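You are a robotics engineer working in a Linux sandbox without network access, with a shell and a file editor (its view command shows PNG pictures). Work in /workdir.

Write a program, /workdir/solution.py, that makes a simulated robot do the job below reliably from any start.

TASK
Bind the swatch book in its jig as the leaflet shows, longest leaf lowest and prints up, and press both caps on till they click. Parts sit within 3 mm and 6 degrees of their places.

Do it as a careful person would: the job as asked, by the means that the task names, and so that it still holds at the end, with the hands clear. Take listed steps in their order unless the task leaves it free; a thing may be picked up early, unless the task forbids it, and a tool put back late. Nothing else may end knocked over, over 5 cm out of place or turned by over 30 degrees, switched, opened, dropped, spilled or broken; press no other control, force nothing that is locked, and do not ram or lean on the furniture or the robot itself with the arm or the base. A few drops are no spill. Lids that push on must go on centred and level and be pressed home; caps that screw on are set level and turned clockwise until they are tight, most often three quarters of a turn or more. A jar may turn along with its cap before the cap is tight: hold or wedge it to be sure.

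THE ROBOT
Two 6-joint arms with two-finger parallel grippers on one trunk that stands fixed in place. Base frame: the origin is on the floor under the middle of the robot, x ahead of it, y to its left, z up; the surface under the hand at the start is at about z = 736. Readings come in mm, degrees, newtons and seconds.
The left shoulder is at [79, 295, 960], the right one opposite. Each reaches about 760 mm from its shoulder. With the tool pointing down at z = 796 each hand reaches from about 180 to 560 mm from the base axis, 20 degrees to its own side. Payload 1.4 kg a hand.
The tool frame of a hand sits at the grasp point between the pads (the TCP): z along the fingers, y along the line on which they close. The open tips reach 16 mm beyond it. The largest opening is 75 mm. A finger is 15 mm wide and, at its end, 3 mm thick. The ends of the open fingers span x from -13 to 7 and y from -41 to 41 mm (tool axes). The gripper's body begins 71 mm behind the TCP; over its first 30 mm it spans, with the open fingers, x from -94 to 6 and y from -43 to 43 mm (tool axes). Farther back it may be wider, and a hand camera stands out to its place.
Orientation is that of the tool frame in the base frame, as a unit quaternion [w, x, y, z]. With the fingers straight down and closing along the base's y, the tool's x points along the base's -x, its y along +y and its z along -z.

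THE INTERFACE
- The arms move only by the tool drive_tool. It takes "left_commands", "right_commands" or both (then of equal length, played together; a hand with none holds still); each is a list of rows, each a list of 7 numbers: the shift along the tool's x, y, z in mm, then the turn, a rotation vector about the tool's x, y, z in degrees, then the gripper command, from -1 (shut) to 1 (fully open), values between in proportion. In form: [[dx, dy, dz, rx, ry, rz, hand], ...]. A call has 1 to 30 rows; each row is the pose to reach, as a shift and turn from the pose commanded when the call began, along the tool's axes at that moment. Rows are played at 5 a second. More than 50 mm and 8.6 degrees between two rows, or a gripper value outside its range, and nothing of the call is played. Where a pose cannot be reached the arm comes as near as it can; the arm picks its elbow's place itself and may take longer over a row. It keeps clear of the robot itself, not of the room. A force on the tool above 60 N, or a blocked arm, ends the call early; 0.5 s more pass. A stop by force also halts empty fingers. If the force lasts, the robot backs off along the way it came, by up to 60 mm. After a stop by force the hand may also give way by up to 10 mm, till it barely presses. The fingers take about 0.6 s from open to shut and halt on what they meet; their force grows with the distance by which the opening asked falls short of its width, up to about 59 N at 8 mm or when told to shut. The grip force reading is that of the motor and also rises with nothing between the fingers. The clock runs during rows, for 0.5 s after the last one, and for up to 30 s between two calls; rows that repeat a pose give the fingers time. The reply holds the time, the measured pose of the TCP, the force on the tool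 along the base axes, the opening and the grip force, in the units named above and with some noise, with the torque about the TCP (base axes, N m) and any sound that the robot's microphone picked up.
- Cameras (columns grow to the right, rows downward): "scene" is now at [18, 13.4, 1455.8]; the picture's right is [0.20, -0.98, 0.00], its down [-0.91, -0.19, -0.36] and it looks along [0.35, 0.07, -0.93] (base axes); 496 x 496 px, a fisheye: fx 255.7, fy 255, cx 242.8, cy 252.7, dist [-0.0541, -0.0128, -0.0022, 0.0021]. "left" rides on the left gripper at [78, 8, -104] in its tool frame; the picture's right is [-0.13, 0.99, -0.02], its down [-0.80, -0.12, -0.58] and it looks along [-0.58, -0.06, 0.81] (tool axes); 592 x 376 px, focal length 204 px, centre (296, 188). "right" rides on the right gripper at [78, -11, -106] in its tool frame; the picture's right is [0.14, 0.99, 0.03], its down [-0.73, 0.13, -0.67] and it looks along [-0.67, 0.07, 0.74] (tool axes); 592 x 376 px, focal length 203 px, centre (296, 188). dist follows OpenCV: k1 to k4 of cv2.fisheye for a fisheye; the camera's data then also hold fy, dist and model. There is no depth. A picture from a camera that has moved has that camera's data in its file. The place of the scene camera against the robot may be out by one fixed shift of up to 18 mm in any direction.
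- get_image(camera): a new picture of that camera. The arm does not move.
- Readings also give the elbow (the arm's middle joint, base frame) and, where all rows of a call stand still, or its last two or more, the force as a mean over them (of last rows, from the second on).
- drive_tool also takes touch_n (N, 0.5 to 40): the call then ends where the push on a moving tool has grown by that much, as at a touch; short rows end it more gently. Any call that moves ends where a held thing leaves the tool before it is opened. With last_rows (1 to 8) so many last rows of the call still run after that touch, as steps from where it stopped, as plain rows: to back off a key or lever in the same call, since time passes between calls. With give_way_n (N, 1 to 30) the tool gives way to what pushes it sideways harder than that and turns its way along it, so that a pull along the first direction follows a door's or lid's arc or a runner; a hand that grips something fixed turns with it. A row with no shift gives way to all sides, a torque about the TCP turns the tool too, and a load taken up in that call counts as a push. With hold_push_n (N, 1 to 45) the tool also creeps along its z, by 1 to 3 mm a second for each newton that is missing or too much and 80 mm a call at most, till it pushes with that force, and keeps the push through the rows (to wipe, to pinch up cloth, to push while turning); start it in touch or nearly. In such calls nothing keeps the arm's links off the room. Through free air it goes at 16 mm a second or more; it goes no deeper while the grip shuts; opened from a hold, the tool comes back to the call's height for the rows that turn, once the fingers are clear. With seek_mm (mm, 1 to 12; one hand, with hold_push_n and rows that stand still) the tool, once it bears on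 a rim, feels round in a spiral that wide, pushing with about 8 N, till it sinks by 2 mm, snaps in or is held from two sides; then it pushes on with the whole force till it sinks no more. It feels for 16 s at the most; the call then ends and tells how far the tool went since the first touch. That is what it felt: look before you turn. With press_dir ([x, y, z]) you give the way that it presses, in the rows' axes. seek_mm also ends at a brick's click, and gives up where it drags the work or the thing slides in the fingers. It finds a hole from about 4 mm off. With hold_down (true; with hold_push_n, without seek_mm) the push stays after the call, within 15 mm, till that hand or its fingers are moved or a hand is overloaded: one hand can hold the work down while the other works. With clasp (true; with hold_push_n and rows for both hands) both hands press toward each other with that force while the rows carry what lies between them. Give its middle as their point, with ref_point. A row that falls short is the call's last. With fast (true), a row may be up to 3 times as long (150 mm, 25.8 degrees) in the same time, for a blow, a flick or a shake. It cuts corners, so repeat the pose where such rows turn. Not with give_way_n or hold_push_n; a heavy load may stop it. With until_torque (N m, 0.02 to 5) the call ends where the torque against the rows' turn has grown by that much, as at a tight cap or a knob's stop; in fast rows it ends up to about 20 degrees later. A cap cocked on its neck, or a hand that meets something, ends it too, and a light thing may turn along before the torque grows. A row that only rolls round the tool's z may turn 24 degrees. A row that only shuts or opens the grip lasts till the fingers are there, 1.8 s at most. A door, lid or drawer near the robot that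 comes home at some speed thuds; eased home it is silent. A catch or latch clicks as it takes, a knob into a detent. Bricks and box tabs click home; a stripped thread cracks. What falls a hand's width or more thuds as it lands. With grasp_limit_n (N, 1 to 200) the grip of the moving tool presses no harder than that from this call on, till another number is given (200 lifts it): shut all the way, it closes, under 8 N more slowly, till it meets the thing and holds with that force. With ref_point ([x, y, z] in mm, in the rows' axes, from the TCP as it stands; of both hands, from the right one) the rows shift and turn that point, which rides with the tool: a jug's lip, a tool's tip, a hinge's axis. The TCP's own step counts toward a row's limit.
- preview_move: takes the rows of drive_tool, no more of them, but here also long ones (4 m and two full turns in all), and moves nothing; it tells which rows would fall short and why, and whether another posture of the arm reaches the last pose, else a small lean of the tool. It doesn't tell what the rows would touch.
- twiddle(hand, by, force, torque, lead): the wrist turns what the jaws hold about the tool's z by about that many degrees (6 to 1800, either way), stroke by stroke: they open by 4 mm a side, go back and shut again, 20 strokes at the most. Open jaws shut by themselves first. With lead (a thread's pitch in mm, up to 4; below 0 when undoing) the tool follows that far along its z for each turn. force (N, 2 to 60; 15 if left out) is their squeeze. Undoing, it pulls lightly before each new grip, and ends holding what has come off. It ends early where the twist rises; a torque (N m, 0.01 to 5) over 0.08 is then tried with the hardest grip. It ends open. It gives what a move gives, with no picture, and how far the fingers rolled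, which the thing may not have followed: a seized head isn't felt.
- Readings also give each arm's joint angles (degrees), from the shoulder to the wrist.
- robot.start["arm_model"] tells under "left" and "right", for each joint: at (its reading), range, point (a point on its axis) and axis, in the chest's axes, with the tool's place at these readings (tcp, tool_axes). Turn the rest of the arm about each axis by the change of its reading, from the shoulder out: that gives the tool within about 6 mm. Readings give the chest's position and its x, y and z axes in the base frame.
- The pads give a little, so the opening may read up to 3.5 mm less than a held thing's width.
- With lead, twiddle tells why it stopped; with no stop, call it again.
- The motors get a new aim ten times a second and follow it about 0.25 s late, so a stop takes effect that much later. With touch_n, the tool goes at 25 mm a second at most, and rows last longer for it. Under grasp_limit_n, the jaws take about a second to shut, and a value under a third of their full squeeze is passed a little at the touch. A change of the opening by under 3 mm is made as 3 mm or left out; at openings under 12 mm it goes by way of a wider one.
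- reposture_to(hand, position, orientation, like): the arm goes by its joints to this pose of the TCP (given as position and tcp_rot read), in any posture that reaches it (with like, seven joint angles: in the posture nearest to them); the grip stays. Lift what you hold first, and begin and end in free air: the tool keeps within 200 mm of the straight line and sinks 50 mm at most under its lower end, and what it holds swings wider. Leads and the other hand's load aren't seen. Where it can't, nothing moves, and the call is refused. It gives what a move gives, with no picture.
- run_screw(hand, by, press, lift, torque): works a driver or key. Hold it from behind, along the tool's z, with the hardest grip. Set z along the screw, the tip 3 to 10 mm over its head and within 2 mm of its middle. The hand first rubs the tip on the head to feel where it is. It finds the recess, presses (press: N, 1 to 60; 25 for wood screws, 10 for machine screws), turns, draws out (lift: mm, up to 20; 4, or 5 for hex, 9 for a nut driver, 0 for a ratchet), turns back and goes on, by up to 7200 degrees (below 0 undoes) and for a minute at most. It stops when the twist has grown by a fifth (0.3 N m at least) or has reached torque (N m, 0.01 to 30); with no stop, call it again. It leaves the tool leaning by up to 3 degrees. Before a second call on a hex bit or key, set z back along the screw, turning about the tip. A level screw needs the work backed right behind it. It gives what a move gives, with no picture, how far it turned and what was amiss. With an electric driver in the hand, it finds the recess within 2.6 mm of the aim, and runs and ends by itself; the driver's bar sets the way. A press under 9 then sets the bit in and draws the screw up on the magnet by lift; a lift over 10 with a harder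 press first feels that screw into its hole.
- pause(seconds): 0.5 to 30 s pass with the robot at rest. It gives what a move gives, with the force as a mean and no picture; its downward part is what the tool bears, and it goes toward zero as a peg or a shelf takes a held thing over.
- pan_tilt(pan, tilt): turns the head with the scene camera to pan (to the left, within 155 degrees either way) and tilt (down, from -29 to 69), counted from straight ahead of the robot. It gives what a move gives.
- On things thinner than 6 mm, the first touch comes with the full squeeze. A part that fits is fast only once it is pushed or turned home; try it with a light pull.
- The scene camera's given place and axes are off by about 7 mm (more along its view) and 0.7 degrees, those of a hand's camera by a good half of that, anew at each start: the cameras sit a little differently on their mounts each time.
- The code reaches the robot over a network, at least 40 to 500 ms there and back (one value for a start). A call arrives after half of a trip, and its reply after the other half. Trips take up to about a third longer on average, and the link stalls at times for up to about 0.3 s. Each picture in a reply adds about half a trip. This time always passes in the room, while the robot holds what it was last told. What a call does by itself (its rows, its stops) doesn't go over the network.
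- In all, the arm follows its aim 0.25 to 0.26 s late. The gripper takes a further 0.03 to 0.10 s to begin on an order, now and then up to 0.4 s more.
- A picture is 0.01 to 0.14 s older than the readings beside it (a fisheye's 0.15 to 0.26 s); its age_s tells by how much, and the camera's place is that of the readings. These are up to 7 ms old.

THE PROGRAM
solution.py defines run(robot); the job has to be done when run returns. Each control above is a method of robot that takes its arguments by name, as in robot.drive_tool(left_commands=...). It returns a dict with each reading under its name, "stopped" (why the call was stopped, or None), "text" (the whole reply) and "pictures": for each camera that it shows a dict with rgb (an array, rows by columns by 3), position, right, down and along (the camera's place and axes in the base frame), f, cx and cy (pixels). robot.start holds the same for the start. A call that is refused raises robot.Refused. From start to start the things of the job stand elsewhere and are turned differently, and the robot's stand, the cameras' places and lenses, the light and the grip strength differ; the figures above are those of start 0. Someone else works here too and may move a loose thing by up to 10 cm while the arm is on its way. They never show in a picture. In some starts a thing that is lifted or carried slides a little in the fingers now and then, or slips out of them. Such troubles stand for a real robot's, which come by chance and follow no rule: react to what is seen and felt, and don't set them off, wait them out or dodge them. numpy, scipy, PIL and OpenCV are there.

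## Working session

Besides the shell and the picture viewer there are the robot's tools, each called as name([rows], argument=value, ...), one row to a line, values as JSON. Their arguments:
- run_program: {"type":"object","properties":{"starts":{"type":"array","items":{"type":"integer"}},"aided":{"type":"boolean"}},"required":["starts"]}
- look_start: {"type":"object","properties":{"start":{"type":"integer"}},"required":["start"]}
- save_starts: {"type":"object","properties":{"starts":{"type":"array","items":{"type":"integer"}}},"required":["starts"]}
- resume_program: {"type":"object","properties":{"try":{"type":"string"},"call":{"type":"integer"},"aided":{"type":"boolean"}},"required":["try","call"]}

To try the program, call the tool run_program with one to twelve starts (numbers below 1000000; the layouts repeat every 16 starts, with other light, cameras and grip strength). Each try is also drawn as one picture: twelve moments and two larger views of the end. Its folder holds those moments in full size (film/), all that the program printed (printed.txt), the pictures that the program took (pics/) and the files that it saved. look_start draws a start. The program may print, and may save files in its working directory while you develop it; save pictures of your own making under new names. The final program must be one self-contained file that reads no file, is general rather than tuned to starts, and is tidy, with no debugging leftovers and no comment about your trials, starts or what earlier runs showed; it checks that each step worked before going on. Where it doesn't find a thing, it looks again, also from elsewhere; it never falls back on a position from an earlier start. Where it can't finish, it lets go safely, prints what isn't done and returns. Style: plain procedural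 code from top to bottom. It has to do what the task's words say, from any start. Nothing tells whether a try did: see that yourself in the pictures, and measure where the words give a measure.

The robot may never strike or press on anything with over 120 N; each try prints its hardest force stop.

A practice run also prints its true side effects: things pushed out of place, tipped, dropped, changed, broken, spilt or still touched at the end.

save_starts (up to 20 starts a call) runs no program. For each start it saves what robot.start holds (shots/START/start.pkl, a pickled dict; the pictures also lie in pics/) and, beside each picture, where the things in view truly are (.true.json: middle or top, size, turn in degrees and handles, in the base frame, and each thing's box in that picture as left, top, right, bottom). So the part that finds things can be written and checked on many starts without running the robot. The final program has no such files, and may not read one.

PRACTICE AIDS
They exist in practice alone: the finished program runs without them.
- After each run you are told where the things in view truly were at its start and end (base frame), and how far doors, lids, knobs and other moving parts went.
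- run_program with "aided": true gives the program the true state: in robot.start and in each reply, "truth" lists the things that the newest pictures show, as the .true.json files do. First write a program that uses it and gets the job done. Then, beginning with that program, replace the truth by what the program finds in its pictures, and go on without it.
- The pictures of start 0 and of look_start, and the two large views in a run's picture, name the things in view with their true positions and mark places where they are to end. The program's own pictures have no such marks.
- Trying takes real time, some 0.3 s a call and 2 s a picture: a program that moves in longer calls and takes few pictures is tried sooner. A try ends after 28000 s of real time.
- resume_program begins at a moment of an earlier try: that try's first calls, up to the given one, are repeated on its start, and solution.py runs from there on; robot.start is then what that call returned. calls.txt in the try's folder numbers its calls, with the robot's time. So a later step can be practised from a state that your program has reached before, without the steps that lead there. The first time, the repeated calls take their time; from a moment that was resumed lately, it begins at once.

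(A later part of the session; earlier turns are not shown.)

```bash
cd /workdir && cat dev/hand.py dev/caps.py
```

```text
# ---------------------------------------------------------------- taking, setting down and leading onto the posts

HOVER = 7.0  # a thing is lined up this far above the posts' tips
FRONT, FLANK = 170.0, 480.0  # beyond these, ahead or to the side, a thing is clear of the robot's stand
GIVE = 0.85  # the opening reads this much less than a held thing's width


def cheapest(ways):
    return sorted(ways, key=lambda way: way[0])


def first(count, ways):
    return list(itertools.islice(ways, count))


def bare_spots(job, corners, headings):
    """(cost, pose) of places on the table close beside the jig where a thing with this outline can be put down."""
    view, half = survey(job), np.array([340, 200])
    x, y = np.meshgrid(*[np.arange(-h, h, 2.0) for h in half])
    uv, seen = plane_pixels(view, *put(job["jig"], np.dstack([x, y, 0 * x - BOARD_THICK])).transpose(2, 0, 1))
    bare = cv2.medianBlur((seen * (sample(likeness(view, "clutter"), uv) < 0.7)).astype(np.uint8), 3)
    room = 2 * cv2.distanceTransform(np.pad(bare[1:-1, 1:-1], 1), cv2.DIST_L2, 5)
    x, y = np.meshgrid(*np.linspace(corners.min(0)[:2], corners.max(0)[:2], 40).T)
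    body, spots = np.dstack([x, y, 0 * x]), []
    for along, side, heading in itertools.product(range(-200, 201, 20), (1, -1), headings):
        row = []
        for out in range(80, 161, 4):
            T = pose((along, side * out, -BOARD_THICK), (0, 0, heading)) @ pose(-corners[:4].mean(0))
            margin = sample(room, (put(T, body)[..., :2] + half) / 2, cv2.INTER_LINEAR).min()
            behind = side * inv(job["jig"])[1, 3] < 0
            if margin > 4:
                row.append((25 / min(margin, 25) + abs(along) / 100 + out / 100 + 2 * behind, job["jig"] @ T))
        spots += cheapest(row)[:1]
    say('spots', len(spots))  #D
    return cheapest(spots)


def works_at(arm, T, margin=2):
    """Whether the hand gets to a pose and just above it, with its camera looking past the robot's stand."""
    x, y, _ = put(T, arm["mount"][:3, 3])
    return (x > FRONT or abs(y) > FLANK) and reaches(arm, T, margin) and reaches(arm, raised(T, 25))


def shunned(job, T):
    """Extra cost for a grip like one that has been tried in vain."""
    return 4 * sum(norm((T - other)[:3, 3]) < 8 and norm(turn_of(inv(T) @ other)) < 25 for other in job["tried"])


def occupied(job, view, T, xs, ys):
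    """Extra cost for the jig or other things on a grid of points about T."""
    x, y = np.meshgrid(xs, ys)
    points = put(levelled(T), np.dstack([x, y, 0 * x]))
    uv, seen = plane_pixels(view, *points.transpose(2, 0, 1))
    over_jig = (abs(put(inv(job["jig"]), points)[..., :2]) < (BOARD_X, BOARD_Y)).all(2)
    return 60 * np.maximum(over_jig, np.where(seen, sample(view["tinted"], uv), 0.1)).mean()


def crowding(job, view, T, half):
    """Extra cost for what lies under the open fingers and their sloping backs, round a thing of this half width."""
    along, across = np.arange(-16 - 60 * max(0, T[2, 0]), 10), np.outer((1, -1), half + np.arange(5, 16))
    return occupied(job, view, T @ pose((0, 0, TIP)), along, across)


def best_reach(job, choices, place):
    """The best arm and choice out of (cost, tool pose in the frame of place, ...)."""
    ways = cheapest((cost + strain(arm, place @ T) + shunned(job, place @ T), arm, T, more) for arm in job["arms"]
                    for cost, T, *more in choices if works_at(arm, raised(place @ T, -8), 4))
    for _, arm, T, more in ways:
        if unhindered(arm, place @ T):
            job["tried"].append(place @ T)
            return arm, T, *more
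    raise Setback("out of reach")


def close_in(arm, T, see, slack, floor, extra=0.5):
    """Bring the open fingers down onto a grip, aiming extra below it.

    What the thing lies on may stop them as far above the grip as floor."""
    for _ in range(7):
        T = line_up(arm, T, see, 13, 1.0)
        dip(arm, raised(T, -extra), 0)
        T = see(T)
        off, high = inv(T) @ tool(arm), above(arm, T)
        say(' high', high, six(off), floor, extra)  #D
        if -slack < high < max(slack + 0.4, (extra > 1.4) * (floor + min(extra, 3))) and (abs(off[:2, 3]) < (4, 3.5)).all():
            return T
        if extra > 3 and high > slack:
            break
        extra += np.clip(0.5 * high, -1.5, 1.5)
    raise Setback("the fingers did not get into place")


def shove(job, arm, T, see, shift):
    """Bring the shut fingers down to the tool pose T, and push what lies before them by shift."""
    grip_to(arm, 0)
    go(job, arm, raised(T, 45))
    T = line_up(arm, see(T), see, 22, 2.5)
    dip(arm, T, 0)
    say('shove', six(inv(see(T)) @ tool(arm)), arm['force'], shift)  #D
    follow(arm, line(T, pose(shift) @ T), 3)
    say('shoved', look(job, arm)['n'], arm['force'], six(inv(pose(shift) @ T) @ tool(arm)))  #D
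    move(arm, pose(40 * UP - shift / 6) @ tool(arm))


def pinch(arm, width, force):
    """Shut the fingers on a thing of about this width. Returns its measured width."""
    grip_to(arm, 0, grasp_limit_n=force)
    say('width', arm['width'], width)  #D
    if abs(arm["width"] + GIVE - width) > 3:
        raise Setback("the grip missed")
    return arm["width"] + GIVE


def lift(arm, held):
    """Raise what the fingers grip, which has the pose held in the tool frame."""
    arm.update(held=held, origin=tool(arm) @ held)
    move(arm, raised(tool(arm), 30))


def let_go(arm, room=13):
    arm["held"] = None
    grip_to(arm, arm["width"] + room)
    move(arm, raised(tool(arm), 45))


def put_down(job, arm, spot):
    go(job, arm, raised(spot @ inv(arm["held"]), 10))
    move(arm, raised(spot @ inv(arm["held"]), -1))
    let_go(arm)


def free_hands(job, place):
    """After a setback, put back what is still held, unless it is on the posts.

    Returns where to look for the thing that was taken at place."""
    for arm in job["arms"]:
        held, arm["held"] = arm["held"], None
        if held is not None:
            grip_to(arm, 0)
            if arm["width"] > EMPTY and arm["origin"] is not None:
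                arm["held"] = held
                place = arm["origin"]
                put_down(job, arm, place)
            else:
                place = levelled(tool(arm) @ held)
                place[2, 3] = job["table"] + 15
        if not arm["opening"]:
            let_go(arm)
    return place


def straddle(job, top, depth):
    """Set open fingers on both sides of the book, this deep below a pose in the jig's frame. Returns their arm."""
    def see(_):
        see_jig(job, arm, look(job, arm))
        return arm["jig"] @ top @ grip

    def see_level(_):
        T = see(None)
        say(' stack', above(arm, T))  #D
        return raised(T, above(arm, T))

    grips = [tool_at((0, 0, 0), turn, pitch) for turn in (0, 180) for pitch in range(-30, 31, 5)]
    arm, grip = best_reach(job, [(heel(grip), raised(grip, heel(grip))) for grip in grips], job["jig"] @ top)
    grip_to(arm, OPEN)
    visit_jig(job, arm, raised(job["jig"] @ top @ grip, 30))
    dip(arm, line_up(arm, arm["jig"] @ top @ grip, see, HOVER + THICK, 1.0), depth)
    short = depth + above(arm, see(None))
    say(' short', short)  #D
    if short > 1.5:
        move(arm, raised(tool(arm), -short))
    take_aim(arm, None, see_level, 0.8)
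    return arm


def centre_cover(job):
    """Slide a back cover that juts out over the jig's rim back toward the middle, where the fences still bear it."""
    for _ in range(3):
        middle = pose((-job["size"] * POST_X, 0, job["size"] * COVER_THICK))
        (x, y, z), due = job["book"][:3, 3], job["size"] * POST_X
        if x < due + 6 and abs(y) < 8.5:
            return
        goal = pose((min(x, due + 2), np.clip(y, -3, 3), z), UP * np.clip(heading_of(job["book"]), -1, 1))
        try:
            arm = straddle(job, job["book"] @ middle, 6.5)
            pinch(arm, 2 * COVER_Y * job["size"], 15)
            move(arm, raised(arm["jig"] @ goal @ inv(arm["jig"] @ job["book"]) @ tool(arm), 3))
        except Setback as setback:
            say('SETBACK', setback)  #D
            print(f"back cover: {setback}")
        free_hands(job, None)
        find_posts(job)


def lead_on(job, arm, entry, see_held):
    """Start the held thing onto the posts. entry is its pose at their tips, counted from midway between these."""
    def goal(shift):
        return arm["jig"] @ tips(job) @ entry @ pose(shift) @ inv(arm["held"])

    def see(_):
        see_jig(job, arm, see_held())
        return goal((x, y, 0))

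    arm["jig"] = job["jig"]
    go(job, arm, goal((-20, 0, HOVER + 9)))
    for misses, (x, y) in enumerate([(0, 0), (0, 0), (-1.2, 0), (1.2, 0), (0, 1.2), (0, -1.2), (-2.4, 0), (2.4, 0)]):
        see_tips(job, see_jig(job, arm, see_held()), anchored=misses > 0)
        dip(arm, line_up(arm, goal((x, y, 0)), see, HOVER, 0.45), 7)
        off = (tool(arm) - see(None)) @ arm["held"]
        say(' entered', six(inv(goal((0, 0, 0)) @ arm["held"]) @ tool(arm) @ arm["held"]))  #D
        if -5.5 < off[2, 3] < -0.5:
            move(arm, raised(tool(arm), -9 - off[2, 3]))
            off = (tool(arm) - see(None)) @ arm["held"]
            say(' entered', six(inv(goal((0, 0, 0)) @ arm["held"]) @ tool(arm) @ arm["held"]), 'again')  #D
        if off[2, 3] < -4 and norm(off[:2, 3]) < 3:
            arm["origin"] = None
            return
        move(arm, raised(tool(arm), HOVER + 5))
        move(arm, goal((-20, 0, HOVER + 5)))
    raise Setback("it did not go over the posts")
# ---------------------------------------------------------------- the caps

CAP_GRIP = 6.0  # the fingertips' height above a cap's mouth
CAP_SLIDE = 7.0  # a cap slides this far onto its post before it has to be pressed


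def post(job, which):
    """A post's tip, in the jig's frame."""
    return tips(job) @ pose(job["size"] * PAIR[which])


def cap_guesses(job, last):
    if last is not None:
        yield last
    found = match(survey(job), CAP_BOXES, job["table"] + 8, (FRONT, 820), (-580, 580), [0], 2, 5)
    say('scene caps', [(round(float(score), 2), T[:2, 3].round()) for score, T in found])  #D
    yield from (T for score, T in found if score > 0.25)


def find_cap(job, last):
    """Pose of a loose cap, and the view that shows it."""
    def loose(T, margin):
        capped = [job["jig"] @ post(job, which) for which in (0, 1) if which not in job["bare"]]
        return all(norm((T - other)[:2, 3]) > margin for other in capped)

    for guess in cap_guesses(job, last):
        arm = nearest_arm(job, guess[:3, 3])
        if guess is last or loose(guess, 40):
            view = look_down(job, arm, guess[:3, 3], 180 + bearing(arm, guess[:3, 3]), 70, 10, 5)
            place, quality = spot_cap(view, job["size"], (*guess[:2, 3], job["table"]), 40)
            view["cap"] = inv(view["pose"]) @ place, job["size"]  #D
            say('found cap', quality, six(place))  #D
            if quality > 0.65 and loose(place, 15):
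                return pose(place[:3, 3]), view
    raise Setback("not found")


def cap_holds(arm, point, pitch):
    """The tool poses in reach that hold a cap standing at a point."""
    poses = [tool_at(point + CAP_GRIP * UP, heading, pitch) for heading in range(0, 360, 10)]
    return [T for T in poses if works_at(arm, T, 4)]


def awkwardness(job, T, pitch):
    """The cost of setting a cap with the tool at T. The fingers' sloping backs must not come down on the first cap."""
    turn = heading_of(inv(job["jig"]) @ T)
    return abs(pitch - 15) / 5 + abs(turn - 60) / 90 + pitch * (0 not in job["bare"] and abs(turn + 90) < 70)


def plan_cap(job, which, place, view):
    """(arm, tool pose at the cap, tool pose where it is taken, whether that is the post or a spot for a new grip)."""
    tip, picks, binding = (job["jig"] @ post(job, which))[:3, 3], [], []
    for arm, pitch in itertools.product(job["arms"], range(-35, 31, 5)):
        holds = cheapest((crowding(job, view, T, CAP_R) + strain(arm, T) / 2 + abs(joints_for(arm, T)[0][5]) / 100
                          + shunned(job, T), arm, pitch, T) for T in cap_holds(arm, place[:3, 3], pitch))
        picks += first(1, (hold for hold in holds if strain(arm, hold[3]) < 7 and unhindered(arm, hold[3])))
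        binding += cheapest((awkwardness(job, T, pitch) + strain(arm, T), arm, pitch, T)
                            for T in cap_holds(arm, tip, pitch) if pitch >= 0)[:1]
    ways = [(cost + more, arm, T, goal, True) for cost, arm, pitch, T in picks for more, other, same, goal in binding
            if other is arm and same == pitch]
    for best, binder, binding_pitch, _ in cheapest(binding)[:1]:
        if not picks or ways and cheapest(ways)[0][0] < best + 5:
            break
        for extra, spot in bare_spots(job, oblong(-2 * CAP_R, 2 * CAP_R, 2 * CAP_R), [0])[:20]:
            onward = sorted(strain(binder, T) for T in cap_holds(binder, spot[:3, 3], binding_pitch))[3:4]
            ways += [(best + 4 + cost + extra + more + abs(pitch - 5) / 5 + norm(turn_of(inv(T) @ goal)) / 90,
                      arm, T, goal, False)
                     for more in onward for cost, arm, pitch, T in picks for goal in cap_holds(arm, spot[:3, 3], pitch)]
    return next((way[1:] for way in cheapest(ways) if unhindered(way[1], way[3])), None)


def see_cap(job, view, guess, spread, reach=0):
    guess = onto_spots(view, inv(view["pose"]) @ guess, -soft(view, "purple"), [8 * UP], (4, 14), (reach, reach))[0]
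    seen, quality = fit_cap(view, job["size"], guess, spread, (9, 5, 3))
    view["cap"] = seen, job["size"]  #D
    view["q"] = quality  #D
    if quality < 0.2:
        say('cap quality', quality)  #D
        raise Setback("not where it was expected")
    return view["pose"] @ seen


def see_held_cap(job, arm):
    """A view in which the held cap is measured anew and then masked out."""
    view = look(job, arm)
    place = see_cap(job, view, tool(arm) @ arm["held"], (3, 1, 0.2, 0.5, 2, 0.01))
    arm["held"], seen = inv(tool(arm)) @ place, inv(view["pose"]) @ place
    hide(view["clear"], pixels(view, put(seen, drum(seen, [job["size"] * CAP_R] * 2, (0, job["size"] * CAP_SIDE))[:, 0])))
    return view


def cap_tracker(job, arm, place, T):
    """A function that tells by the hand's camera where the tool pose T lies, which goes with the cap at place."""
    def see(target):
        cap = see_cap(job, look(job, arm), target @ inv(T) @ place, (6, 6, 3, 0.01, 0.01, 0.01), 14)
        return pose((cap - place)[:3, 3]) @ T

    return see


def draw_in(job, place):
    """Hook a cap that stands too far out with the back of the shut fingers and draw it nearer. Returns its new place."""
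    arm = nearest_arm(job, place[:3, 3])
    heading = bearing(arm, place[:3, 3])
    outward = put(pose(turn=(0, 0, heading)), (1, 0, 0))
    point = place[:3, 3] + 18 * outward + 3 * UP
    hooks = [leaned(arm, tool_at(point, heading + 85) @ pose((4, 0, 0)), point, lean) for lean in range(30, 66, 5)]
    T = next((T for T in hooks if reaches(arm, T, 10)), hooks[-1])
    if not reaches(arm, T, 1) or not reaches(arm, pose(-60 * outward) @ T):
        raise Setback("out of reach")
    shove(job, arm, T, cap_tracker(job, arm, place, T), -55 * outward)
    return pose(-50 * outward) @ place


def take_cap(job, arm, place, T):
    see = cap_tracker(job, arm, place, T)
    grip_to(arm, 2 * CAP_R * job["size"] + 16)
    go(job, arm, raised(T, 35))
    job["tried"].append(T)
    cap = pose((close_in(arm, see(T), see, 2.3, 0) @ inv(T) @ place)[:3, 3], (0, 0, heading_of(T)))
    pinch(arm, 2 * CAP_R * job["size"], 30)
    lift(arm, inv(tool(arm)) @ cap)
    see_held_cap(job, arm)
    say('held cap', six(arm['held']))  #D


def gauge_cap(job, arm, stand):
    """Stand the held cap on the book for a moment: it is too small for its size to tell its distance from the camera."""
    arm["jig"] = job["jig"]
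    go(job, arm, raised(arm["jig"] @ stand @ inv(arm["held"]), 25))
    see_jig(job, arm, see_held_cap(job, arm))
    move(arm, raised(arm["jig"] @ stand @ inv(arm["held"]), -8))
    normal, place = (see_jig(job, arm, see_held_cap(job, arm))["jig"] @ stand)[:3, 2:].T
    cap = inv(arm["mount"]) @ arm["held"]
    say('gauge', six(inv(arm["jig"] @ stand) @ tool(arm) @ arm["held"]), arm['force'])  #D
    cap[:3, 3] *= (normal @ place) / (normal @ cap[:3, 3])
    arm["held"] = arm["mount"] @ cap
    move(arm, raised(tool(arm), 25))


def set_cap(job, arm, which, goal):
    turn = UP * (heading_of(goal) - heading_of(job["jig"] @ tips(job)))
    gauge_cap(job, arm, seat(job, "title cover") @ pose((-32, 0, 0), turn))
    lead_on(job, arm, pose(job["size"] * PAIR[which] - 0.5 * UP, turn), lambda: see_held_cap(job, arm))
    let_go(arm, 7)


def cap_seat(job, which):
    """Where a cap sits on a post, in the jig's frame."""
    return raised(post(job, which), -job["size"] * CAP_SLIDE)


def sits_on_post(job, which):
    for view in views_of_posts(job):
        guess = view["jig"] @ cap_seat(job, which)
        seen, quality = fit_cap(view, job["size"], guess, (4, 4, 2, 0.5, 0.5, 0.01), (12, 6, 3))
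        view["cap"] = seen, job["size"]  #D
        say('on post', quality, six(inv(guess) @ seen))  #D
        if quality > 0.6 and norm((seen - guess)[:3, 3]) < 8:
            shift_book(job, *(job["book"] + inv(view["jig"]) @ (seen - guess))[:2, 3])
            return True
    return False


def clicked(job):
    return job["heard"][-1:] in (["click"], ["snap"])


def bear_down(arm, start, force):
    """Bear straight down with the fingertips: each joint is commanded as far from start as its torque takes."""
    J = slopes(arm, arm["joints"] + arm["error"], point_of(arm))
    play(arm, np.linspace(arm["aim"], start + np.degrees(np.degrees(-J[2]) * force / STIFFNESS), 4)[1:], 2)


def press_cap(job, which):
    """Press on top of the cap that sits on a post with the shut fingertips, harder and harder till it clicks."""
    top = job["size"] * CAP_TOP * UP
    choices = [(abs(roll) / 2 + abs(turn - 60) / 60, tool_at(top, turn, 0, roll) @ pose((1.5, 0, 0)))
               for turn, roll in itertools.product(range(-180, 180, 10), range(-20, 21, 5))]
    arm, touch = best_reach(job, choices, job["jig"] @ cap_seat(job, which))
    grip_to(arm, 0)
    visit_jig(job, arm, raised(job["jig"] @ cap_seat(job, which) @ touch, 25))
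    place = levelled(arm["jig"] @ cap_seat(job, which))
    see = cap_tracker(job, arm, place, place @ touch)
    T = line_up(arm, place @ touch, see, HOVER, 0.7)
    dip(arm, T, 1)
    say(' touch', six(inv(see(T)) @ tool(arm)), arm['force'], arm['hand'], six(T))  #D
    start = arm["joints"]
    for force in 8, 14, 20, 26, 32, 38, 48, 58, 70:
        bear_down(arm, start, force)
        say(' press', force, arm['force'])  #D
        if clicked(job) or arm["force"][2] > 52:
            break
    say(' pressed', six(inv(see(raised(T, above(arm, T)))) @ tool(arm)))  #D
    bear_down(arm, start, 0)
    move(arm, raised(tool(arm), 30))


def cap_post(job, which):
    """Step by step: draw a cap in or pass it on as needed, set it on the post, press it, and see that it is there."""
    place, job["tried"] = None, []
    job["heard"].clear()
    for _ in range(14):
        try:
            place, target = free_hands(job, place), job["jig"] @ post(job, which)
            if place is not None and norm((place - target)[:2, 3]) < 30 and sits_on_post(job, which):
                if clicked(job):
                    job["bare"].remove(which)
                    return
                press_cap(job, which)
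                continue
            place, view = find_cap(job, place)
            plan = plan_cap(job, which, place, view)
            if plan is None:
                place = draw_in(job, place)
                continue
            arm, T, goal, binds = plan
            say('plan', arm['hand'], six(T), six(goal), binds)  #D
            take_cap(job, arm, place, T)
            if binds:
                place = target
                set_cap(job, arm, which, goal)
            else:
                place = pose(put(goal, (0, 0, TIP)) - CAP_GRIP * UP, (0, 0, heading_of(goal)))
                put_down(job, arm, place)
        except Setback as setback:
            say('SETBACK', setback)  #D
            print(f"cap: {setback}")
    raise Setback("a cap could not be pressed on")
```

```bash
cd /workdir && cat dev/leaves.py dev/job.py dev/dbg.py dev/drop1.py
```

```text
# ---------------------------------------------------------------- the leaves

BITE = 0.7  # how far the fingertips are to reach below a leaf
RAIL = 27.0  # a rest's rails lie this far from the middle of a leaf on it


def middle_of(job, name):
    return np.array([job["size"] * (HEAD - LEAVES[name][0] / 2), 0, 0])


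def seat(job, name):
    """Where a leaf belongs, in the jig's frame."""
    return raised(job["book"], job["size"] * (COVER_THICK + THICK * (1 + list(LEAVES).index(name))))


def leaf_guesses(job, name, last):
    if last is not None:
        yield last
    found = match(survey(job), leaf_boxes(name, job["size"]), job["table"] + 18, (FRONT, 780), (-580, 580),
                  range(0, 360, 4), count=5)
    say('scene', name, [(round(float(score), 2), T[:2, 3].round()) for score, T in found])  #D
    yield from (T for score, T in found if score > 0.6 * found[0][0])


def find_leaf(job, name, last):
    """Pose of a leaf, and the view that shows it."""
    for guess in leaf_guesses(job, name, last):
        middle = put(guess, middle_of(job, name))
        arm = nearest_arm(job, middle)
        for height in 100, 60:
            view = look_down(job, arm, middle, heading_of(guess), height, 30 + middle_of(job, name)[0])
            place, quality = spot_leaf(view, name, job["size"], middle, 60)
            say('found', name, quality, six(place))  #D
            if quality > 0.7:
                return place, view
    raise Setback("not found")


def leaf_grips(job, name):
    """(cost, tool pose in the leaf's frame, whether the camera then looks down through the holes), cheapest first."""
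    middle, grips = -middle_of(job, name)[0], []
    stations = [(back, 0) for back in (20, 30, 40, 50, middle) if back < 2 * middle]
    stations += [(middle, roll) for roll in (4, -4, 8, -8)]
    for (back, roll), turn, pitch in itertools.product(stations, (0, 180), range(-30, 31, 5)):
        depth = BITE + job["size"] * (THICK + HALF * np.sin(np.radians(abs(roll))))
        cost = max(back - 40, (40 - back) * middle / 35) / 10 + abs(pitch - 9) / 5 + abs(roll) + turn / 30
        grips.append((cost, tool_at((-back, 0, -depth), turn, pitch, roll), turn == roll == 0 <= pitch + 10 and back <= 50))
    return cheapest(grips)


def blindness(job, arm, hover, grip):
    """The cost of not seeing the far corners of the jig past a leaf that hovers at this pose in the jig's frame."""
    camera = grip @ arm["mount"]
    rays = put(inv(hover), END) - camera[:3, 3]
    crossings = camera[:3, 3] - rays * camera[2, 3] / rays[:, 2:]
    past_leaf = (abs(crossings[:, :2]) > job["size"] * np.array([HEAD, HALF]) + 6).any(1)
    return 2 * sum(~(past_leaf & shows_end(arm["lens"], inv(hover @ camera) @ pose((4, 0, 0))))) ** 2


def binding_grips(job, name):
    """(cost, arm, grip, tilt of the leaf about its length) with which the leaf can be brought over the posts."""
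    ways = []
    for arm, (cost, grip, sees_holes) in itertools.product(job["arms"], leaf_grips(job, name)):
        choices = []
        for tilt in range(-10, 11, 2):
            hover = tips(job) @ pose((0, 0, HOVER + THICK), (tilt, 0, 0))
            if sees_holes and reaches(arm, job["jig"] @ seat(job, name) @ pose(turn=(tilt, 0, 0)) @ grip, 3.5):
                extra = abs(tilt) / 1.5 + strain(arm, job["jig"] @ hover @ grip) + blindness(job, arm, hover, grip)
                choices.append((cost + extra, arm, grip, tilt))
        ways += cheapest(choices)[:1]
    return cheapest(ways)


def lies_low(job, place):
    return place[2, 3] < job["table"] + 13


def on_book(job, T):
    return (abs(put(inv(job["jig"]) @ T, (0, 0, TIP))[:2]) < (BOARD_X, BOARD_Y)).all()


def sidestep(job, view, place, grip):
    """(cost, shift across the leaf) that keeps the open fingers off what stands beside a leaf on the table."""
    return min((abs(y) / 2 + crowding(job, view, place @ pose((0, y, 0)) @ grip, HALF * job["size"]), y)
               for y in (0, 2, -2, 4, -4))


def hindrance(job, arm, name, place, view, grip):
    """Extra cost of a grip: on a flat top a slanted finger gets little hold, and on a rest the rails are in its way."""
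    cost = shunned(job, place @ grip) + strain(arm, place @ grip) * 0.8
    if lies_low(job, place) or on_book(job, place @ grip):
        cost += 0.6 * (heel(grip) + 3 * HALF * abs(grip[2, 1])) ** 2
        return cost + (sidestep(job, view, place, grip)[0] if lies_low(job, place) else 0)
    from_middle = abs(put(grip, TIP_CORNERS.mean(0)) - middle_of(job, name))[0]
    return cost + 3 * (abs(from_middle - RAIL * job["size"]) < 15)


def rated(job, name, place, view, ways):
    """Of ways (cost, arm, grip, ...), those that will do for the leaf where it lies, cheapest first."""
    ways = [(hindrance(job, way[1], name, place, view, way[2]), *way) for way in ways if works_at(way[1], place @ way[2])]
    return cheapest((extra + cost, *way) for extra, cost, *way in ways if extra < 17)


def leaf_picks(job, name, place, view):
    grips = [(cost, arm, grip) for cost, grip, _ in leaf_grips(job, name) for arm in job["arms"]]
    return rated(job, name, place, view, grips)


def plan_leaf(job, name, place, view):
    """(arm, grip, tilt, spot): the leaf goes onto the posts with that tilt, or else to a spot for a new grip."""
    binding = binding_grips(job, name)
    ways = first(1, ((*way, None) for way in rated(job, name, place, view, binding) if unhindered(way[1], place @ way[2])))
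    if binding and (not ways or ways[0][0] > binding[0][0] + 7):
        picks = first(40, (pick for pick in leaf_picks(job, name, place, view) if unhindered(pick[1], place @ pick[2])))
        outline = job["size"] * oblong(HEAD - LEAVES[name][0], HEAD, HALF, -THICK)
        relays, binding = [], cheapest((cost + 0.6 * heel(way[1]) ** 2, *way) for cost, *way in binding)
        for extra, spot in picks and bare_spots(job, outline, range(-45, 46, 15)):
            onward = first(1, (way for way in binding if reaches(way[1], spot @ way[2], 7)))
            fitting = first(1, (pick for pick in picks if onward and works_at(pick[1], spot @ pick[2])))
            relays += [(4 + extra + pick[0] + way[0], spot, pick, way) for pick in fitting for way in onward]
        ways += first(1, ((cost, *pick[1:], 0, spot) for cost, spot, pick, way in cheapest(relays)
                          if unhindered(pick[1], spot @ pick[2]) and unhindered(way[1], spot @ way[2])))
    return cheapest(ways)[0][1:] if ways else None


def see_leaf(job, view, name, guess, held=False):
    seen, quality = leaf_near(view, name, job["size"], inv(view["pose"]) @ guess, held)
    if quality < (0.5 if held else 0.6):
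        say('leaf quality', quality)  #D
        raise Setback("not where it was expected")
    return view["pose"] @ seen


def leaf_tracker(job, arm, name, grip):
    """A function that tells by the hand's camera where a tool pose lies that is given in the leaf's frame."""
    return lambda T: see_leaf(job, look(job, arm), name, T @ inv(grip)) @ grip


def pushes(job, name, place, view):
    """(cost, fingertips' place, heading, distance) of pushes after which a leaf can be gripped.

    The fingers go behind its edge, or else bear on it. On a rest it goes along the rails; on the table it should meet
    nothing and stay near the jig."""
    resting, middle = not lies_low(job, place) and place[2, 2] > 0.995, middle_of(job, name)
    halves = job["size"] * np.array([LEAVES[name][0] / 2, HALF])
    for turn in (90, 270) if resting and not on_book(job, place @ pose(middle)) else (0, 90, 180, 270):
        T, (near, wide, distance) = place @ pose(middle, turn * UP), (*halves[::-1], 30) if turn % 180 else (*halves, 50)
        way = put(pose(turn=heading_of(T) * UP), (1, 0, 0))
        goal = pose(distance * way) @ levelled(place)
        before, after = (abs(put(inv(job["jig"]) @ X, middle)[1]) for X in (place, goal))
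        behind, ahead = 0, 0
        if not resting:
            behind = occupied(job, view, T, -near - np.arange(5, 25), range(-10, 11))
            ahead = 2 * occupied(job, view, T, near + np.arange(5, distance), np.arange(-wide, wide))
            ahead += max(0, after - max(before, 120)) / 2
        picks = leaf_picks(job, name, goal, dict(view, tinted=view["wood"])) if put(goal, middle)[0] > FRONT - 25 else []
        for cost, _, _ in first(1, (pick for pick in picks if unhindered(pick[1], goal @ pick[2]))):
            say('pushes', turn, cost, behind, ahead)  #D
            yield cost + ahead + behind, put(T, (-near, 0, -6 if resting else -3.5)) - 15 * way, heading_of(T), distance + 10
            yield cost + ahead + 15, put(T, (near - 14, 0, -10)), heading_of(T), distance


def push_leaf(job, name, place, view):
    """Shift a leaf that can't be gripped where it lies with the shut fingers. Returns its new place."""
    slants = list(itertools.product(range(0, 360, 30), range(-30, 31, 15), range(-50, 51, 10)))
    choices = [(cost + abs(turn % 180 - 90) / 30 + abs(pitch) / 8 + abs(roll) / 20,
                tool_at(point, heading + turn, pitch, roll), put(pose(turn=heading * UP), (distance, 0, 0)))
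               for cost, point, heading, distance in pushes(job, name, place, view) for turn, pitch, roll in slants]
    arm, T, shift = best_reach(job, choices, np.eye(4))
    T = raised(T, heel(T))
    shove(job, arm, T, leaf_tracker(job, arm, name, inv(place) @ T), shift)
    return pose(shift) @ place


def gauge(job, arm):
    """Pinch a leaf, whose width tells the size of the set."""
    job["widths"].append(pinch(arm, 2 * HALF * job["size"], 25))
    set_size(job, np.median(job["widths"]) / (2 * HALF))


def take_leaf(job, arm, name, place, view, grip):
    """Pick a leaf up by its long edges. Distances in pictures go by the set's size, so the first grip only gauges it."""
    job["tried"].append(place @ grip)
    floor, extra, slack, aside = BITE + heel(grip), 0.5, 1.5, 0
    if lies_low(job, place):
        grip, floor, extra, aside = raised(grip, floor), 0.5, 2.5, sidestep(job, view, place, grip)[1]
    elif on_book(job, place @ grip):
        grip, floor, slack = raised(grip, floor + 0.6), 0, 0.6
    aim = pose((0, aside, 0)) @ grip
    see = leaf_tracker(job, arm, name, aim)
    grip_to(arm, 2 * HALF * job["size"] + 14)
    go(job, arm, raised(place @ aim, 45))
    T = see(place @ aim)
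    say('take', arm['hand'], six(aim), LOG[-1]['q'], six(T @ inv(aim)))  #D
    if not job["widths"]:
        close_in(arm, raised(T, -2), leaf_tracker(job, arm, name, raised(aim, -2)), 2.3, floor + 5)
        gauge(job, arm)
        let_go(arm, 15)
        T = see(T)
    close_in(arm, T, see, slack, floor, extra)
    gauge(job, arm)
    lift(arm, inv(grip))
    see_held_leaf(job, arm, name)
    say('held', six(grip @ arm['held']))  #D


def see_held_leaf(job, arm, name):
    """A view in which the held leaf is measured anew and then masked out."""
    view = look(job, arm)
    place = see_leaf(job, view, name, tool(arm) @ arm["held"], True)
    arm["held"] = inv(tool(arm)) @ place
    outline = job["size"] * oblong(HEAD - LEAVES[name][0], HEAD, HALF, -THICK / 2)
    hide(view["clear"], pixels(view, put(inv(view["pose"]) @ place, outline)), 4)
    return view


def thread_leaf(job, arm, name, tilt):
    """Lower the held leaf over the posts, square it, and let go of it with the fingers just clear of the stack."""
    def see(_):
        see_jig(job, arm, see_held_leaf(job, arm, name))
        T = arm["jig"] @ goal @ inv(arm["held"])
        say(' down', above(arm, T))  #D
        return raised(T, above(arm, T))

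    lead_on(job, arm, pose((0, 0, THICK + abs(tilt) / 8 - 0.5), (tilt, 0, 0)), lambda: see_held_leaf(job, arm, name))
    below = max(0, -put(inv(arm["held"]), TIP_CORNERS)[:, 2].min() - THICK)
    height = min(seat(job, name)[2, 3] + 2.5 + below + abs(tilt) / 2, tips(job)[2, 3] - 3)
    goal = pose((*job["home"][:2], height), (0, 0, job["home"][2])) @ pose(turn=(tilt, 0, 0))
    move(arm, arm["jig"] @ goal @ inv(arm["held"]))
    take_aim(arm, None, see, 1.2, 2)
    let_go(arm)


def is_bound(job, name):
    """Whether the leaf lies flat on the stack with its holes round the posts."""
    for view in views_of_posts(job):
        seen, quality = leaf_near(view, name, job["size"], view["jig"] @ seat(job, name))
        off = inv(view["jig"] @ seat(job, name)) @ seen
        say('bound', name, quality, six(off), job["size"])  #D
        if quality > 0.6 and norm(off[:2, 3]) < 13 and off[2, 3] < 7 and norm(turn_of(off)) < 5:
            job["leaves"] += 1
            shift_book(job, *(inv(view["jig"]) @ seen)[:2, 3])
            see_tips(job, view, 3)
            return True
    return False


def bind_leaf(job, name):
    """Step by step: push a leaf clear or pass it on as needed, lower it over the posts, and see that it is there."""
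    place, job["tried"], fumbles = None, [], 0
    for _ in range(16):
        try:
            place, view = find_leaf(job, name, free_hands(job, place))
            if norm((place - job["jig"] @ seat(job, name))[:2, 3]) < 10 and is_bound(job, name):
                return
            plan = plan_leaf(job, name, place, view) if fumbles < 2 else None
            fumbles = 0 if plan is None else fumbles + 1
            if plan is None:
                place = push_leaf(job, name, place, view)
                continue
            arm, grip, tilt, spot = plan
            take_leaf(job, arm, name, place, view, grip)
            fumbles = 0
            if spot is not None:
                put_down(job, arm, spot)
                place = spot
                continue
            thread_leaf(job, arm, name, tilt)
            place = job["jig"] @ seat(job, name)
            if is_bound(job, name):
                return
        except Setback as setback:
            say('SETBACK', setback)  #D
            print(f"{name}: {setback}")
    raise Setback(f"the {name} could not be bound")


def askew(job):
    """How far the middle of the most skewed leaf lies beside the back cover's centre line."""
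    view, size = inspect(job, put(job["book"], (-140, 0, 20)), 55, 35), job["size"]
    cover = view["jig"] @ raised(job["book"], 0.7 * COVER_THICK)
    job["book"] = job["book"] @ pose(turn=UP * find_skew(view, cover, -view["wood"], 100, 200, size * COVER_Y, 8))
    offsets = []
    for name, (length, colour) in list(LEAVES.items())[:3]:
        tail = size * (length - HEAD)
        skew = find_skew(view, view["jig"] @ seat(job, name), soft(view, colour), tail - 30, tail - 2, size * HALF, 4.5)
        offsets.append(abs(np.radians(skew) * middle_of(job, name)[0]))
    say('askew', np.array(offsets), heading_of(job["book"]))  #D
    return max(offsets)


def pinch_stack(job):
    """Even up the long leaves by pinching them together just above the back cover."""
    arm = straddle(job, seat(job, "spotted leaf") @ pose((-112 * job["size"], 0, 0)), 2.6 * THICK * job["size"])
    grip_to(arm, 0, grasp_limit_n=15)
    say('stack width', arm['width'])  #D
    let_go(arm, 18)


def square_stack(job):
    """Whether the leaves lie square on the back cover, after evening them up as often as it takes."""
    job["tried"] = []
    for tolerance in 1.6, 1.8, 2.0, 2.3, 2.6, 2.8:
        try:
            free_hands(job, None)
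            if askew(job) < tolerance:
                return True
            pinch_stack(job)
        except Setback as setback:
            say('SETBACK', setback)  #D
            print(f"squaring the leaves: {setback}")
    return False
# ---------------------------------------------------------------- the job


def stand_clear(job):
    """Let go of whatever is held and take both hands away."""
    for _ in range(3):
        try:
            free_hands(job, None)
            for arm in job["arms"]:
                park(job, arm)
            return
        except (Setback, job["robot"].Refused) as trouble:
            print(f"while standing clear: {trouble}")


def run(robot):
    job = {"robot": robot, "table": 740.0, "head_error": np.eye(4), "leaflet": None, "widths": [], "heard": [],
           "tried": [], "leaves": 0, "bare": [0, 1]}
    job["arms"] = [new_arm(robot, hand, job["heard"]) for hand in HANDS]
    try:
        calibrate(job, find_jig(job))
        find_posts(job)
        centre_cover(job)
        for name in LEAVES:
            checkpoint(job, name)  #D
            bind_leaf(job, name)
        checkpoint(job, "square")  #D
        square_stack(job)
        for which in 0, 1:
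            checkpoint(job, which)  #D
            cap_post(job, which)
        print("The book is bound, and both caps have clicked.")
        if not square_stack(job):
            print("Not done: the leaves do not lie square.")
        next(views_of_posts(job))  #D
    except (Setback, robot.Refused) as trouble:
        undone = list(LEAVES)[job["leaves"]:] + ["a cap"] * len(job["bare"])
        print(f"Stopped: {trouble}. Not in place: {', '.join(undone)}.")
    stand_clear(job)
    survey(job)  #D
import pickle
np.set_printoptions(precision=2, suppress=True, linewidth=170)
LOG=[]; TAPS=[]; TRUTH={}; SPY=[]
def say(*a):
    t=' '.join('%.3g'%x if isinstance(x,(float,np.floating)) and abs(x)<100 else str(np.round(x,1) if isinstance(x,(float,np.floating)) else x) for x in a); print('#%d'%SPY[0].n,t)
    if LOG: LOG[-1].setdefault('said',[]).append(t)
def six(D): return np.r_[D[:3,3],turn_of(D)].round(1)
class Spy:
    def __init__(s,robot): s.r=robot; s.start=robot.start; s.Refused=robot.Refused; s.n=0; s.note(robot.start); SPY.append(s)
    def note(s,r):
        for t in r.get('truth',[]): TRUTH[t['name'].replace(' swatch','') if t['name']!='post cap' else ('cap',*t['centre'][:2])]=t
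    def __getattr__(s,k):
        def f(**kw):
            r=getattr(s.r,k)(**kw); s.n+=1; s.note(r); s.last=r
            ex=[l for l in r['text'].split('\n') if not l.startswith(('time','left_','right_','chest','head pan','left joints allow','right joints allow','stops so far'))]
            if ex and (k not in('get_image','preview_move') or 'heard' in r['text']): say('REPLY',ex)
            return r
        return f
def shrink(v):
    return {k:(cv2.imencode('.png',x)[1] if k=='rgb' and x.ndim==3 else x) for k,x in v.items() if k not in('colour','clear','wood','tinted')}
def keep(v):
    LOG.append(v)
    if len(LOG)>20: LOG[-20]=shrink(LOG[-20])
_look=look; _survey=survey; JOB=[]
def look(job,arm):
    v=_look(job,arm); v.update(hand=arm['hand'],mount=arm['mount'],width=arm['width'],table=job['table'],n=SPY[0].n,truth=SPY[0].last.get('truth')); keep(v); return v
def survey(job):
    JOB[:]=[job]; v=_survey(job); v.update(hand='scene',table=job['table'],n=SPY[0].n,truth=SPY[0].last.get('truth')); keep(v); return v
CKPT={}
def checkpoint(job,key):
    j={k:v for k,v in job.items() if k!='robot'}; j['arms']=[{k:({x:y for x,y in v.items() if x!='rgb'} if k=='lens' else v) for k,v in a.items() if k!='robot'} for a in job['arms']]
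    CKPT[key]=pickle.dumps(j); say('CHECKPOINT',key)
_run=run
def run(robot):
    try: _run(Spy(robot))
    except Exception:
        import traceback; print(traceback.format_exc()[-900:])
    finally:
        job={k:v for k,v in JOB[0].items() if k not in('robot','scene')}; job['arms']=[{k:v for k,v in a.items() if k!='robot'} for a in job['arms']]
        log=[shrink(v) for v in LOG]
        pickle.dump(dict(log=log,truth=TRUTH,job=job,ckpt=CKPT,taps=TAPS),open('log.pkl','wb')); print(' '*3000)
WHICH='fszt01'; TIMES=1
_follow=follow; _checkpoint=checkpoint; DROP=[]; RNG=[]
def checkpoint(job,key):
    if not RNG: RNG.append(np.random.default_rng(int(job['table']*1e4)))
    _checkpoint(job,key); DROP[:]=[key]*(str(key)[0] in WHICH)*TIMES
def follow(arm,poses,hold=0):
    near=norm((poses[-1]-JOB[0]['jig']@tips(JOB[0]))[:3,3])<90 if 'size' in JOB[0] else False
    if not(DROP and arm['held'] is not None and len(poses)>16 and near): return _follow(arm,poses,hold)
    DROP.pop(); d=np.array([norm((T-poses[-1])[:3,3]) for T in poses]); k=int(np.argmax(d<RNG[0].uniform(15,150))); k=min(max(k,4),len(poses)-4)
    _follow(arm,poses[:k-3],0)
    rows=[joints_for(arm,T,arm['error'])[0] for T in poses[k-3:k+3]]; c=commands(arm,rows)
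    for r in list(c.values())[0][1:]: r[6]=2*min(75,arm['width']+8)/75-1
    read(arm,arm['robot'].drive_tool(**c,fast=True)); arm['aim']=rows[-1]; say('DROPPED',look(JOB[0],arm)['n']); raise Setback('dropped')
```

View /workdir/pics/a.png

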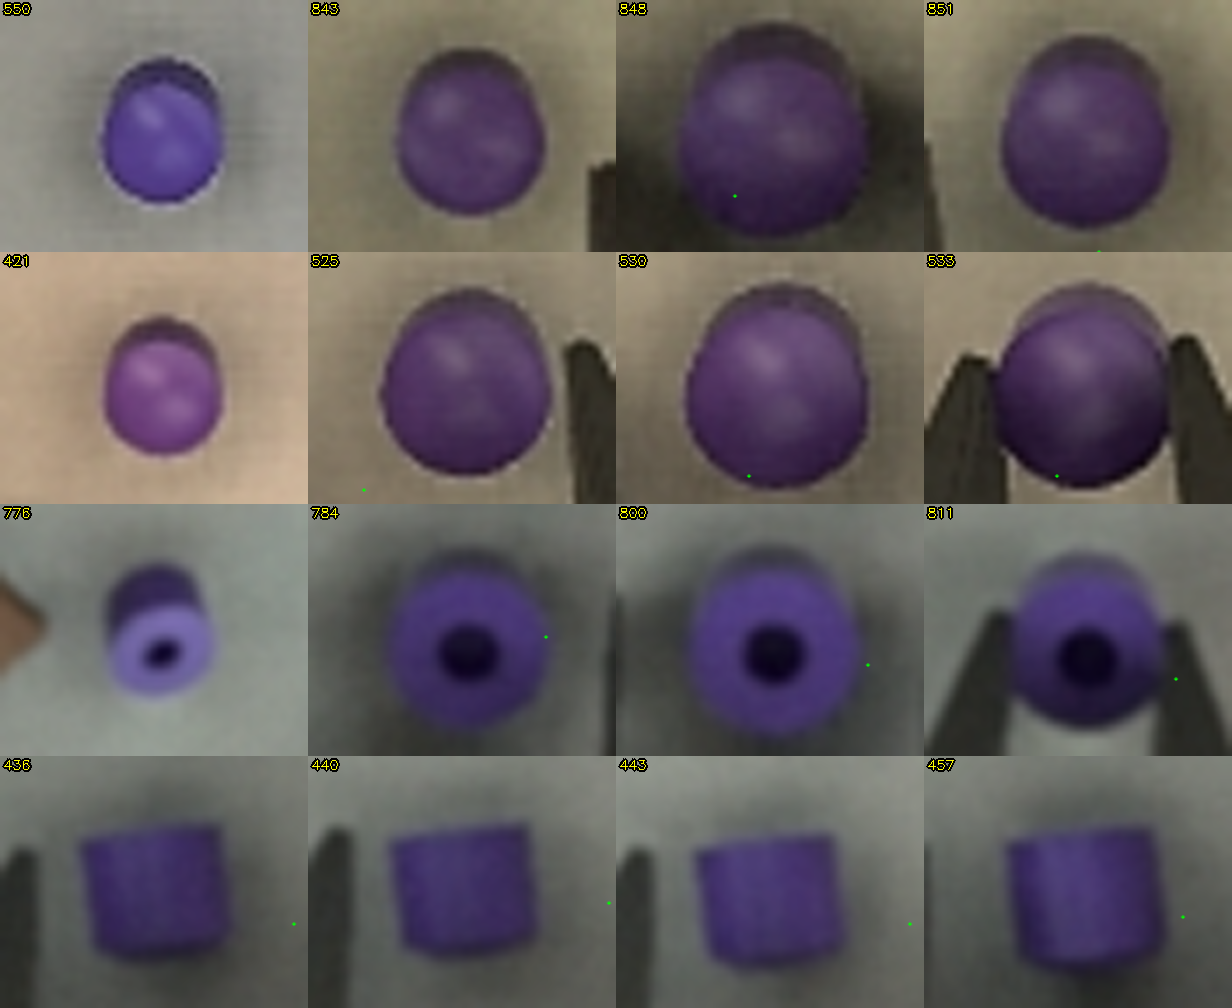

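```bash
cd /workdir && cat /tmp/k.py; cat dev/vt.py dev/ed.py dev/lint.py resume.sh p.sh; cat dev/score.py
```

```text
from vt import *
import os
ims=[];lab=[]
for r,ns in ('049_start2009',None),('049_start2014',None),('046_start1615',(776,789,800,811)),('047_start1615',(437,440,445,457)):
    D=load(r); L=[e for e in D['log'] if 'cap' in e]
    L=[[e for e in L if e['n']<=n][-1] for n in ns] if ns else [L[0],L[2],L[4],L[5]]
    for e in L:
        v=mkv(e); c=put(e['cap'][0],(0,0,7)); ims.append(dots(v,np.zeros((1,3)),(*pixels(v,c),44,36),7)); lab.append(e['n'])
sheet(ims,4,labels=lab)
from kin import *
from tools import *
exec(open('/workdir/dev/vis.py').read())
exec(open('/workdir/dev/things.py').read())
from vis0 import draw,RUNS,scale_of,table_of
MO=pickle.load(open('/workdir/dev/mounts.pkl','rb'))
def mkview(d,e):
    v=dict(e['pic']); h=e['cam']
    if h=='scene': v['pose']=camera_pose(v); v['clear']=np.ones(v['rgb'].shape[:2],np.float32)
    else: v['pose']=e['read'][h]@MO[d,h]; v['clear']=beside_gripper(v,MO[d,h],e['r'][h+'_grip_width'])
    v['clear'][[0,1,-2,-1]]=0; v['clear'][:,[0,1,-2,-1]]=0
    v['colour']=(v['rgb']/table_colour(v,740)).astype(np.float32); return v
exec(open('/workdir/dev/move.py').read())
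def mkv(e):
    v=dict(e); v['rgb']=cv2.imdecode(e['rgb'],1)
    v['clear']=beside_gripper(v,e['mount'],e['width']) if 'mount' in e else np.ones(v['rgb'].shape[:2],np.float32); return balanced(v,e['table'])
def dots(v,P,box,k=3,col=(0,255,0),r=16):
    "zoomed crop box=(cx,cy,w,h) with camera-frame points P"
    o=(int(np.clip(box[0]-box[2]/2,0,v['rgb'].shape[1]-box[2])),int(np.clip(box[1]-box[3]/2,0,v['rgb'].shape[0]-box[3]))); im=zoom(v['rgb'],(*o,o[0]+box[2],o[1]+box[3]),k)
    for p in pixels(v,np.reshape(P,(-1,3))): cv2.circle(im,tuple((((p-o+.5)*k-.5)*16).astype(int).tolist()),r,col,-1,cv2.LINE_AA,4)
    return im
ER=pickle.load(open('/workdir/dev/errors.pkl','rb'))
def mkcal(d,e,D):
    v=mkview(d,e); h=e['cam']; a=D['arms'][h]; v['pose']=pose(-ER[d][:3])@forward(a,joints_for(a,e['read'][h])[0]+ER[d,h])@MO[d,h]; return v
def sub(f,a,b,new):
    s=open(f).read(); i=s.index(a); k=s.index(b,i+1) if b else len(s); open(f,'w').write(s[:i]+new+s[k:])
def rep(f,a,b):
    s=open(f).read(); assert a in s,a; open(f,'w').write(s.replace(a,b))
def fun(f,new):
    "replace the function of the same name"
    import re
    s=open(f).read(); new=new.strip('\n'); i=s.index(new[:new.index('(')+1]); m=re.search(r'\n\n\n(?=\S)',s[i:]); open(f,'w').write(s[:i]+new+(s[i+m.start():] if m else '\n'))
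import ast,sys,builtins,symtable
src=open('/workdir/solution.py').read(); t=symtable.symtable(src,'s','exec'); G={s.get_name() for s in t.get_symbols() if s.is_assigned() or s.is_imported() or s.is_namespace()}; used=set()
def walk(t):
    for s in t.get_symbols():
        if s.is_global() and s.is_referenced():
            used.add(s.get_name())
            if s.get_name() not in G and not hasattr(builtins,s.get_name()): print('undefined',s.get_name(),'in',t.get_name())
    for c in t.get_children(): walk(c)
walk(t); print('unused',G-used-{'run'}); print('long',[i+1 for i,l in enumerate(src.split('\n')) if len(l)>120 and not l.endswith('#D')][:12], len(src.split('\n')),'lines')
#!/bin/bash
# resume.sh RUN KEY : debug build that goes on from a checkpoint of that run
cd /workdir/dev; python3 - "$@" <<'P'
import sys,pickle,base64,re
run,key=sys.argv[1:3]; D=pickle.load(open(f'/workdir/runs/{run}/log.pkl','rb')); key=[k for k in D['ckpt'] if str(k).startswith(key)][0]
s=open('job.py').read()
a=s.index('        calibrate(job'); b=s.index('        for name in LEAVES')
s=s[:a]+f'''        import base64; old=pickle.loads(base64.b64decode({base64.b64encode(D['ckpt'][key])!r}))
        for arm,o in zip(job["arms"],old.pop("arms")): o.pop("heard",0); o.pop("lens"); arm.update(o)
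        old.pop("heard",0); job.update(old); JOB[:]=[job]
'''+s[b:]
s=s.replace('for name in LEAVES:','for name in list(LEAVES)[job["leaves"]:]:').replace('for which in 0, 1:','for which in list(job["bare"]):')
s=s.replace('new_arm(robot, hand, job["heard"])','dict(robot=robot,hitches=[],heard=job["heard"])').replace('o.pop("lens"); ','')
open('job_resume.py','w').write(s)
print(re.findall(r'#(\d+) CHECKPOINT %s'%key,open(f'/workdir/runs/{run}/printed.txt').read()))
P
cd ..; ./build.sh setup hand leaves caps job_resume dbg
#!/bin/bash
# p.sh run [grep pattern]
for d in runs/$1; do echo "== $d"; grep -E "${2:-.}" $d/printed.txt | sed -E 's/ +/ /g; s/\[ /[/g; s/\. / /g; s/\.\]/]/g; s/ \]/]/g' | grep -v '^ $' | cut -c1-${3:-170}; done
"score.py glob: end state by the logged truth"
import sys,re,os
from tools import *
for d in sorted(glob.glob('/workdir/runs/'+sys.argv[1]),key=lambda s:(s.split('_start')[0],int(s.split('start')[1]))):
    r=os.path.basename(d); txt=open(d+'/printed.txt').read()
    print(r,'L%d'%(int(r.split('start')[1])%16),'BOUND' if 'is bound' in txt else 'FAIL','CRASH'*('Traceback' in txt or 'Error' in txt),re.findall(r'#\d+','#0 '+txt)[-1],'setbacks',[(a,b[:22]) for a,b in re.findall(r'#(\d+) SETBACK (?:stopped.*\): )?(.*)',txt) if b!='dropped'][:9],'pop'*txt.count('pop'),'dips',len(re.findall('entered[^\n]*\]\n',txt)),'picks %d/%d'%(txt.count(' high '),txt.count('width')),end=' ')
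    if not os.path.exists(d+'/log.pkl'): print('nolog'); continue
    D=load(r); first={}; last={}
    for e in D['log']:
        for t in e['truth'] or []: first.setdefault(t['name'],t); last[t['name']]=t
    if 'back cover' not in last: print(); continue
    c=last['back cover']; s=D['job'].get('size',1); a=np.radians(c['yaw']%180); R=np.array([[np.cos(a),np.sin(a)],[-np.sin(a),np.cos(a)]]); o=[]
    for k,L in ('floral swatch leaf',215),('striped swatch leaf',180),('spotted swatch leaf',145),('zigzag swatch leaf',110),('title cover',75):
        if k in last: x,y=R@np.subtract(last[k]['centre'],c['centre'])[:2]-[s*(96+13-L/2),0]; o.append('%.1f,%.1f,%d'%(x,y,(last[k]['yaw']-c['yaw']+180)%360-180))
    caps={tuple(t['centre'][:2]):t['foot_top_z'][1]-c['foot_top_z'][1] for e in D['log'][-2:] for t in e['truth'] if t['name']=='post cap'}
    print('\n    ',' '.join(o),'caps',list(caps.values()),'moved',{k[:5]:int(np.linalg.norm(np.subtract(last[k]['centre'],first[k]['centre']))) for k in last if k[:4] in('back','long','shor')})
```

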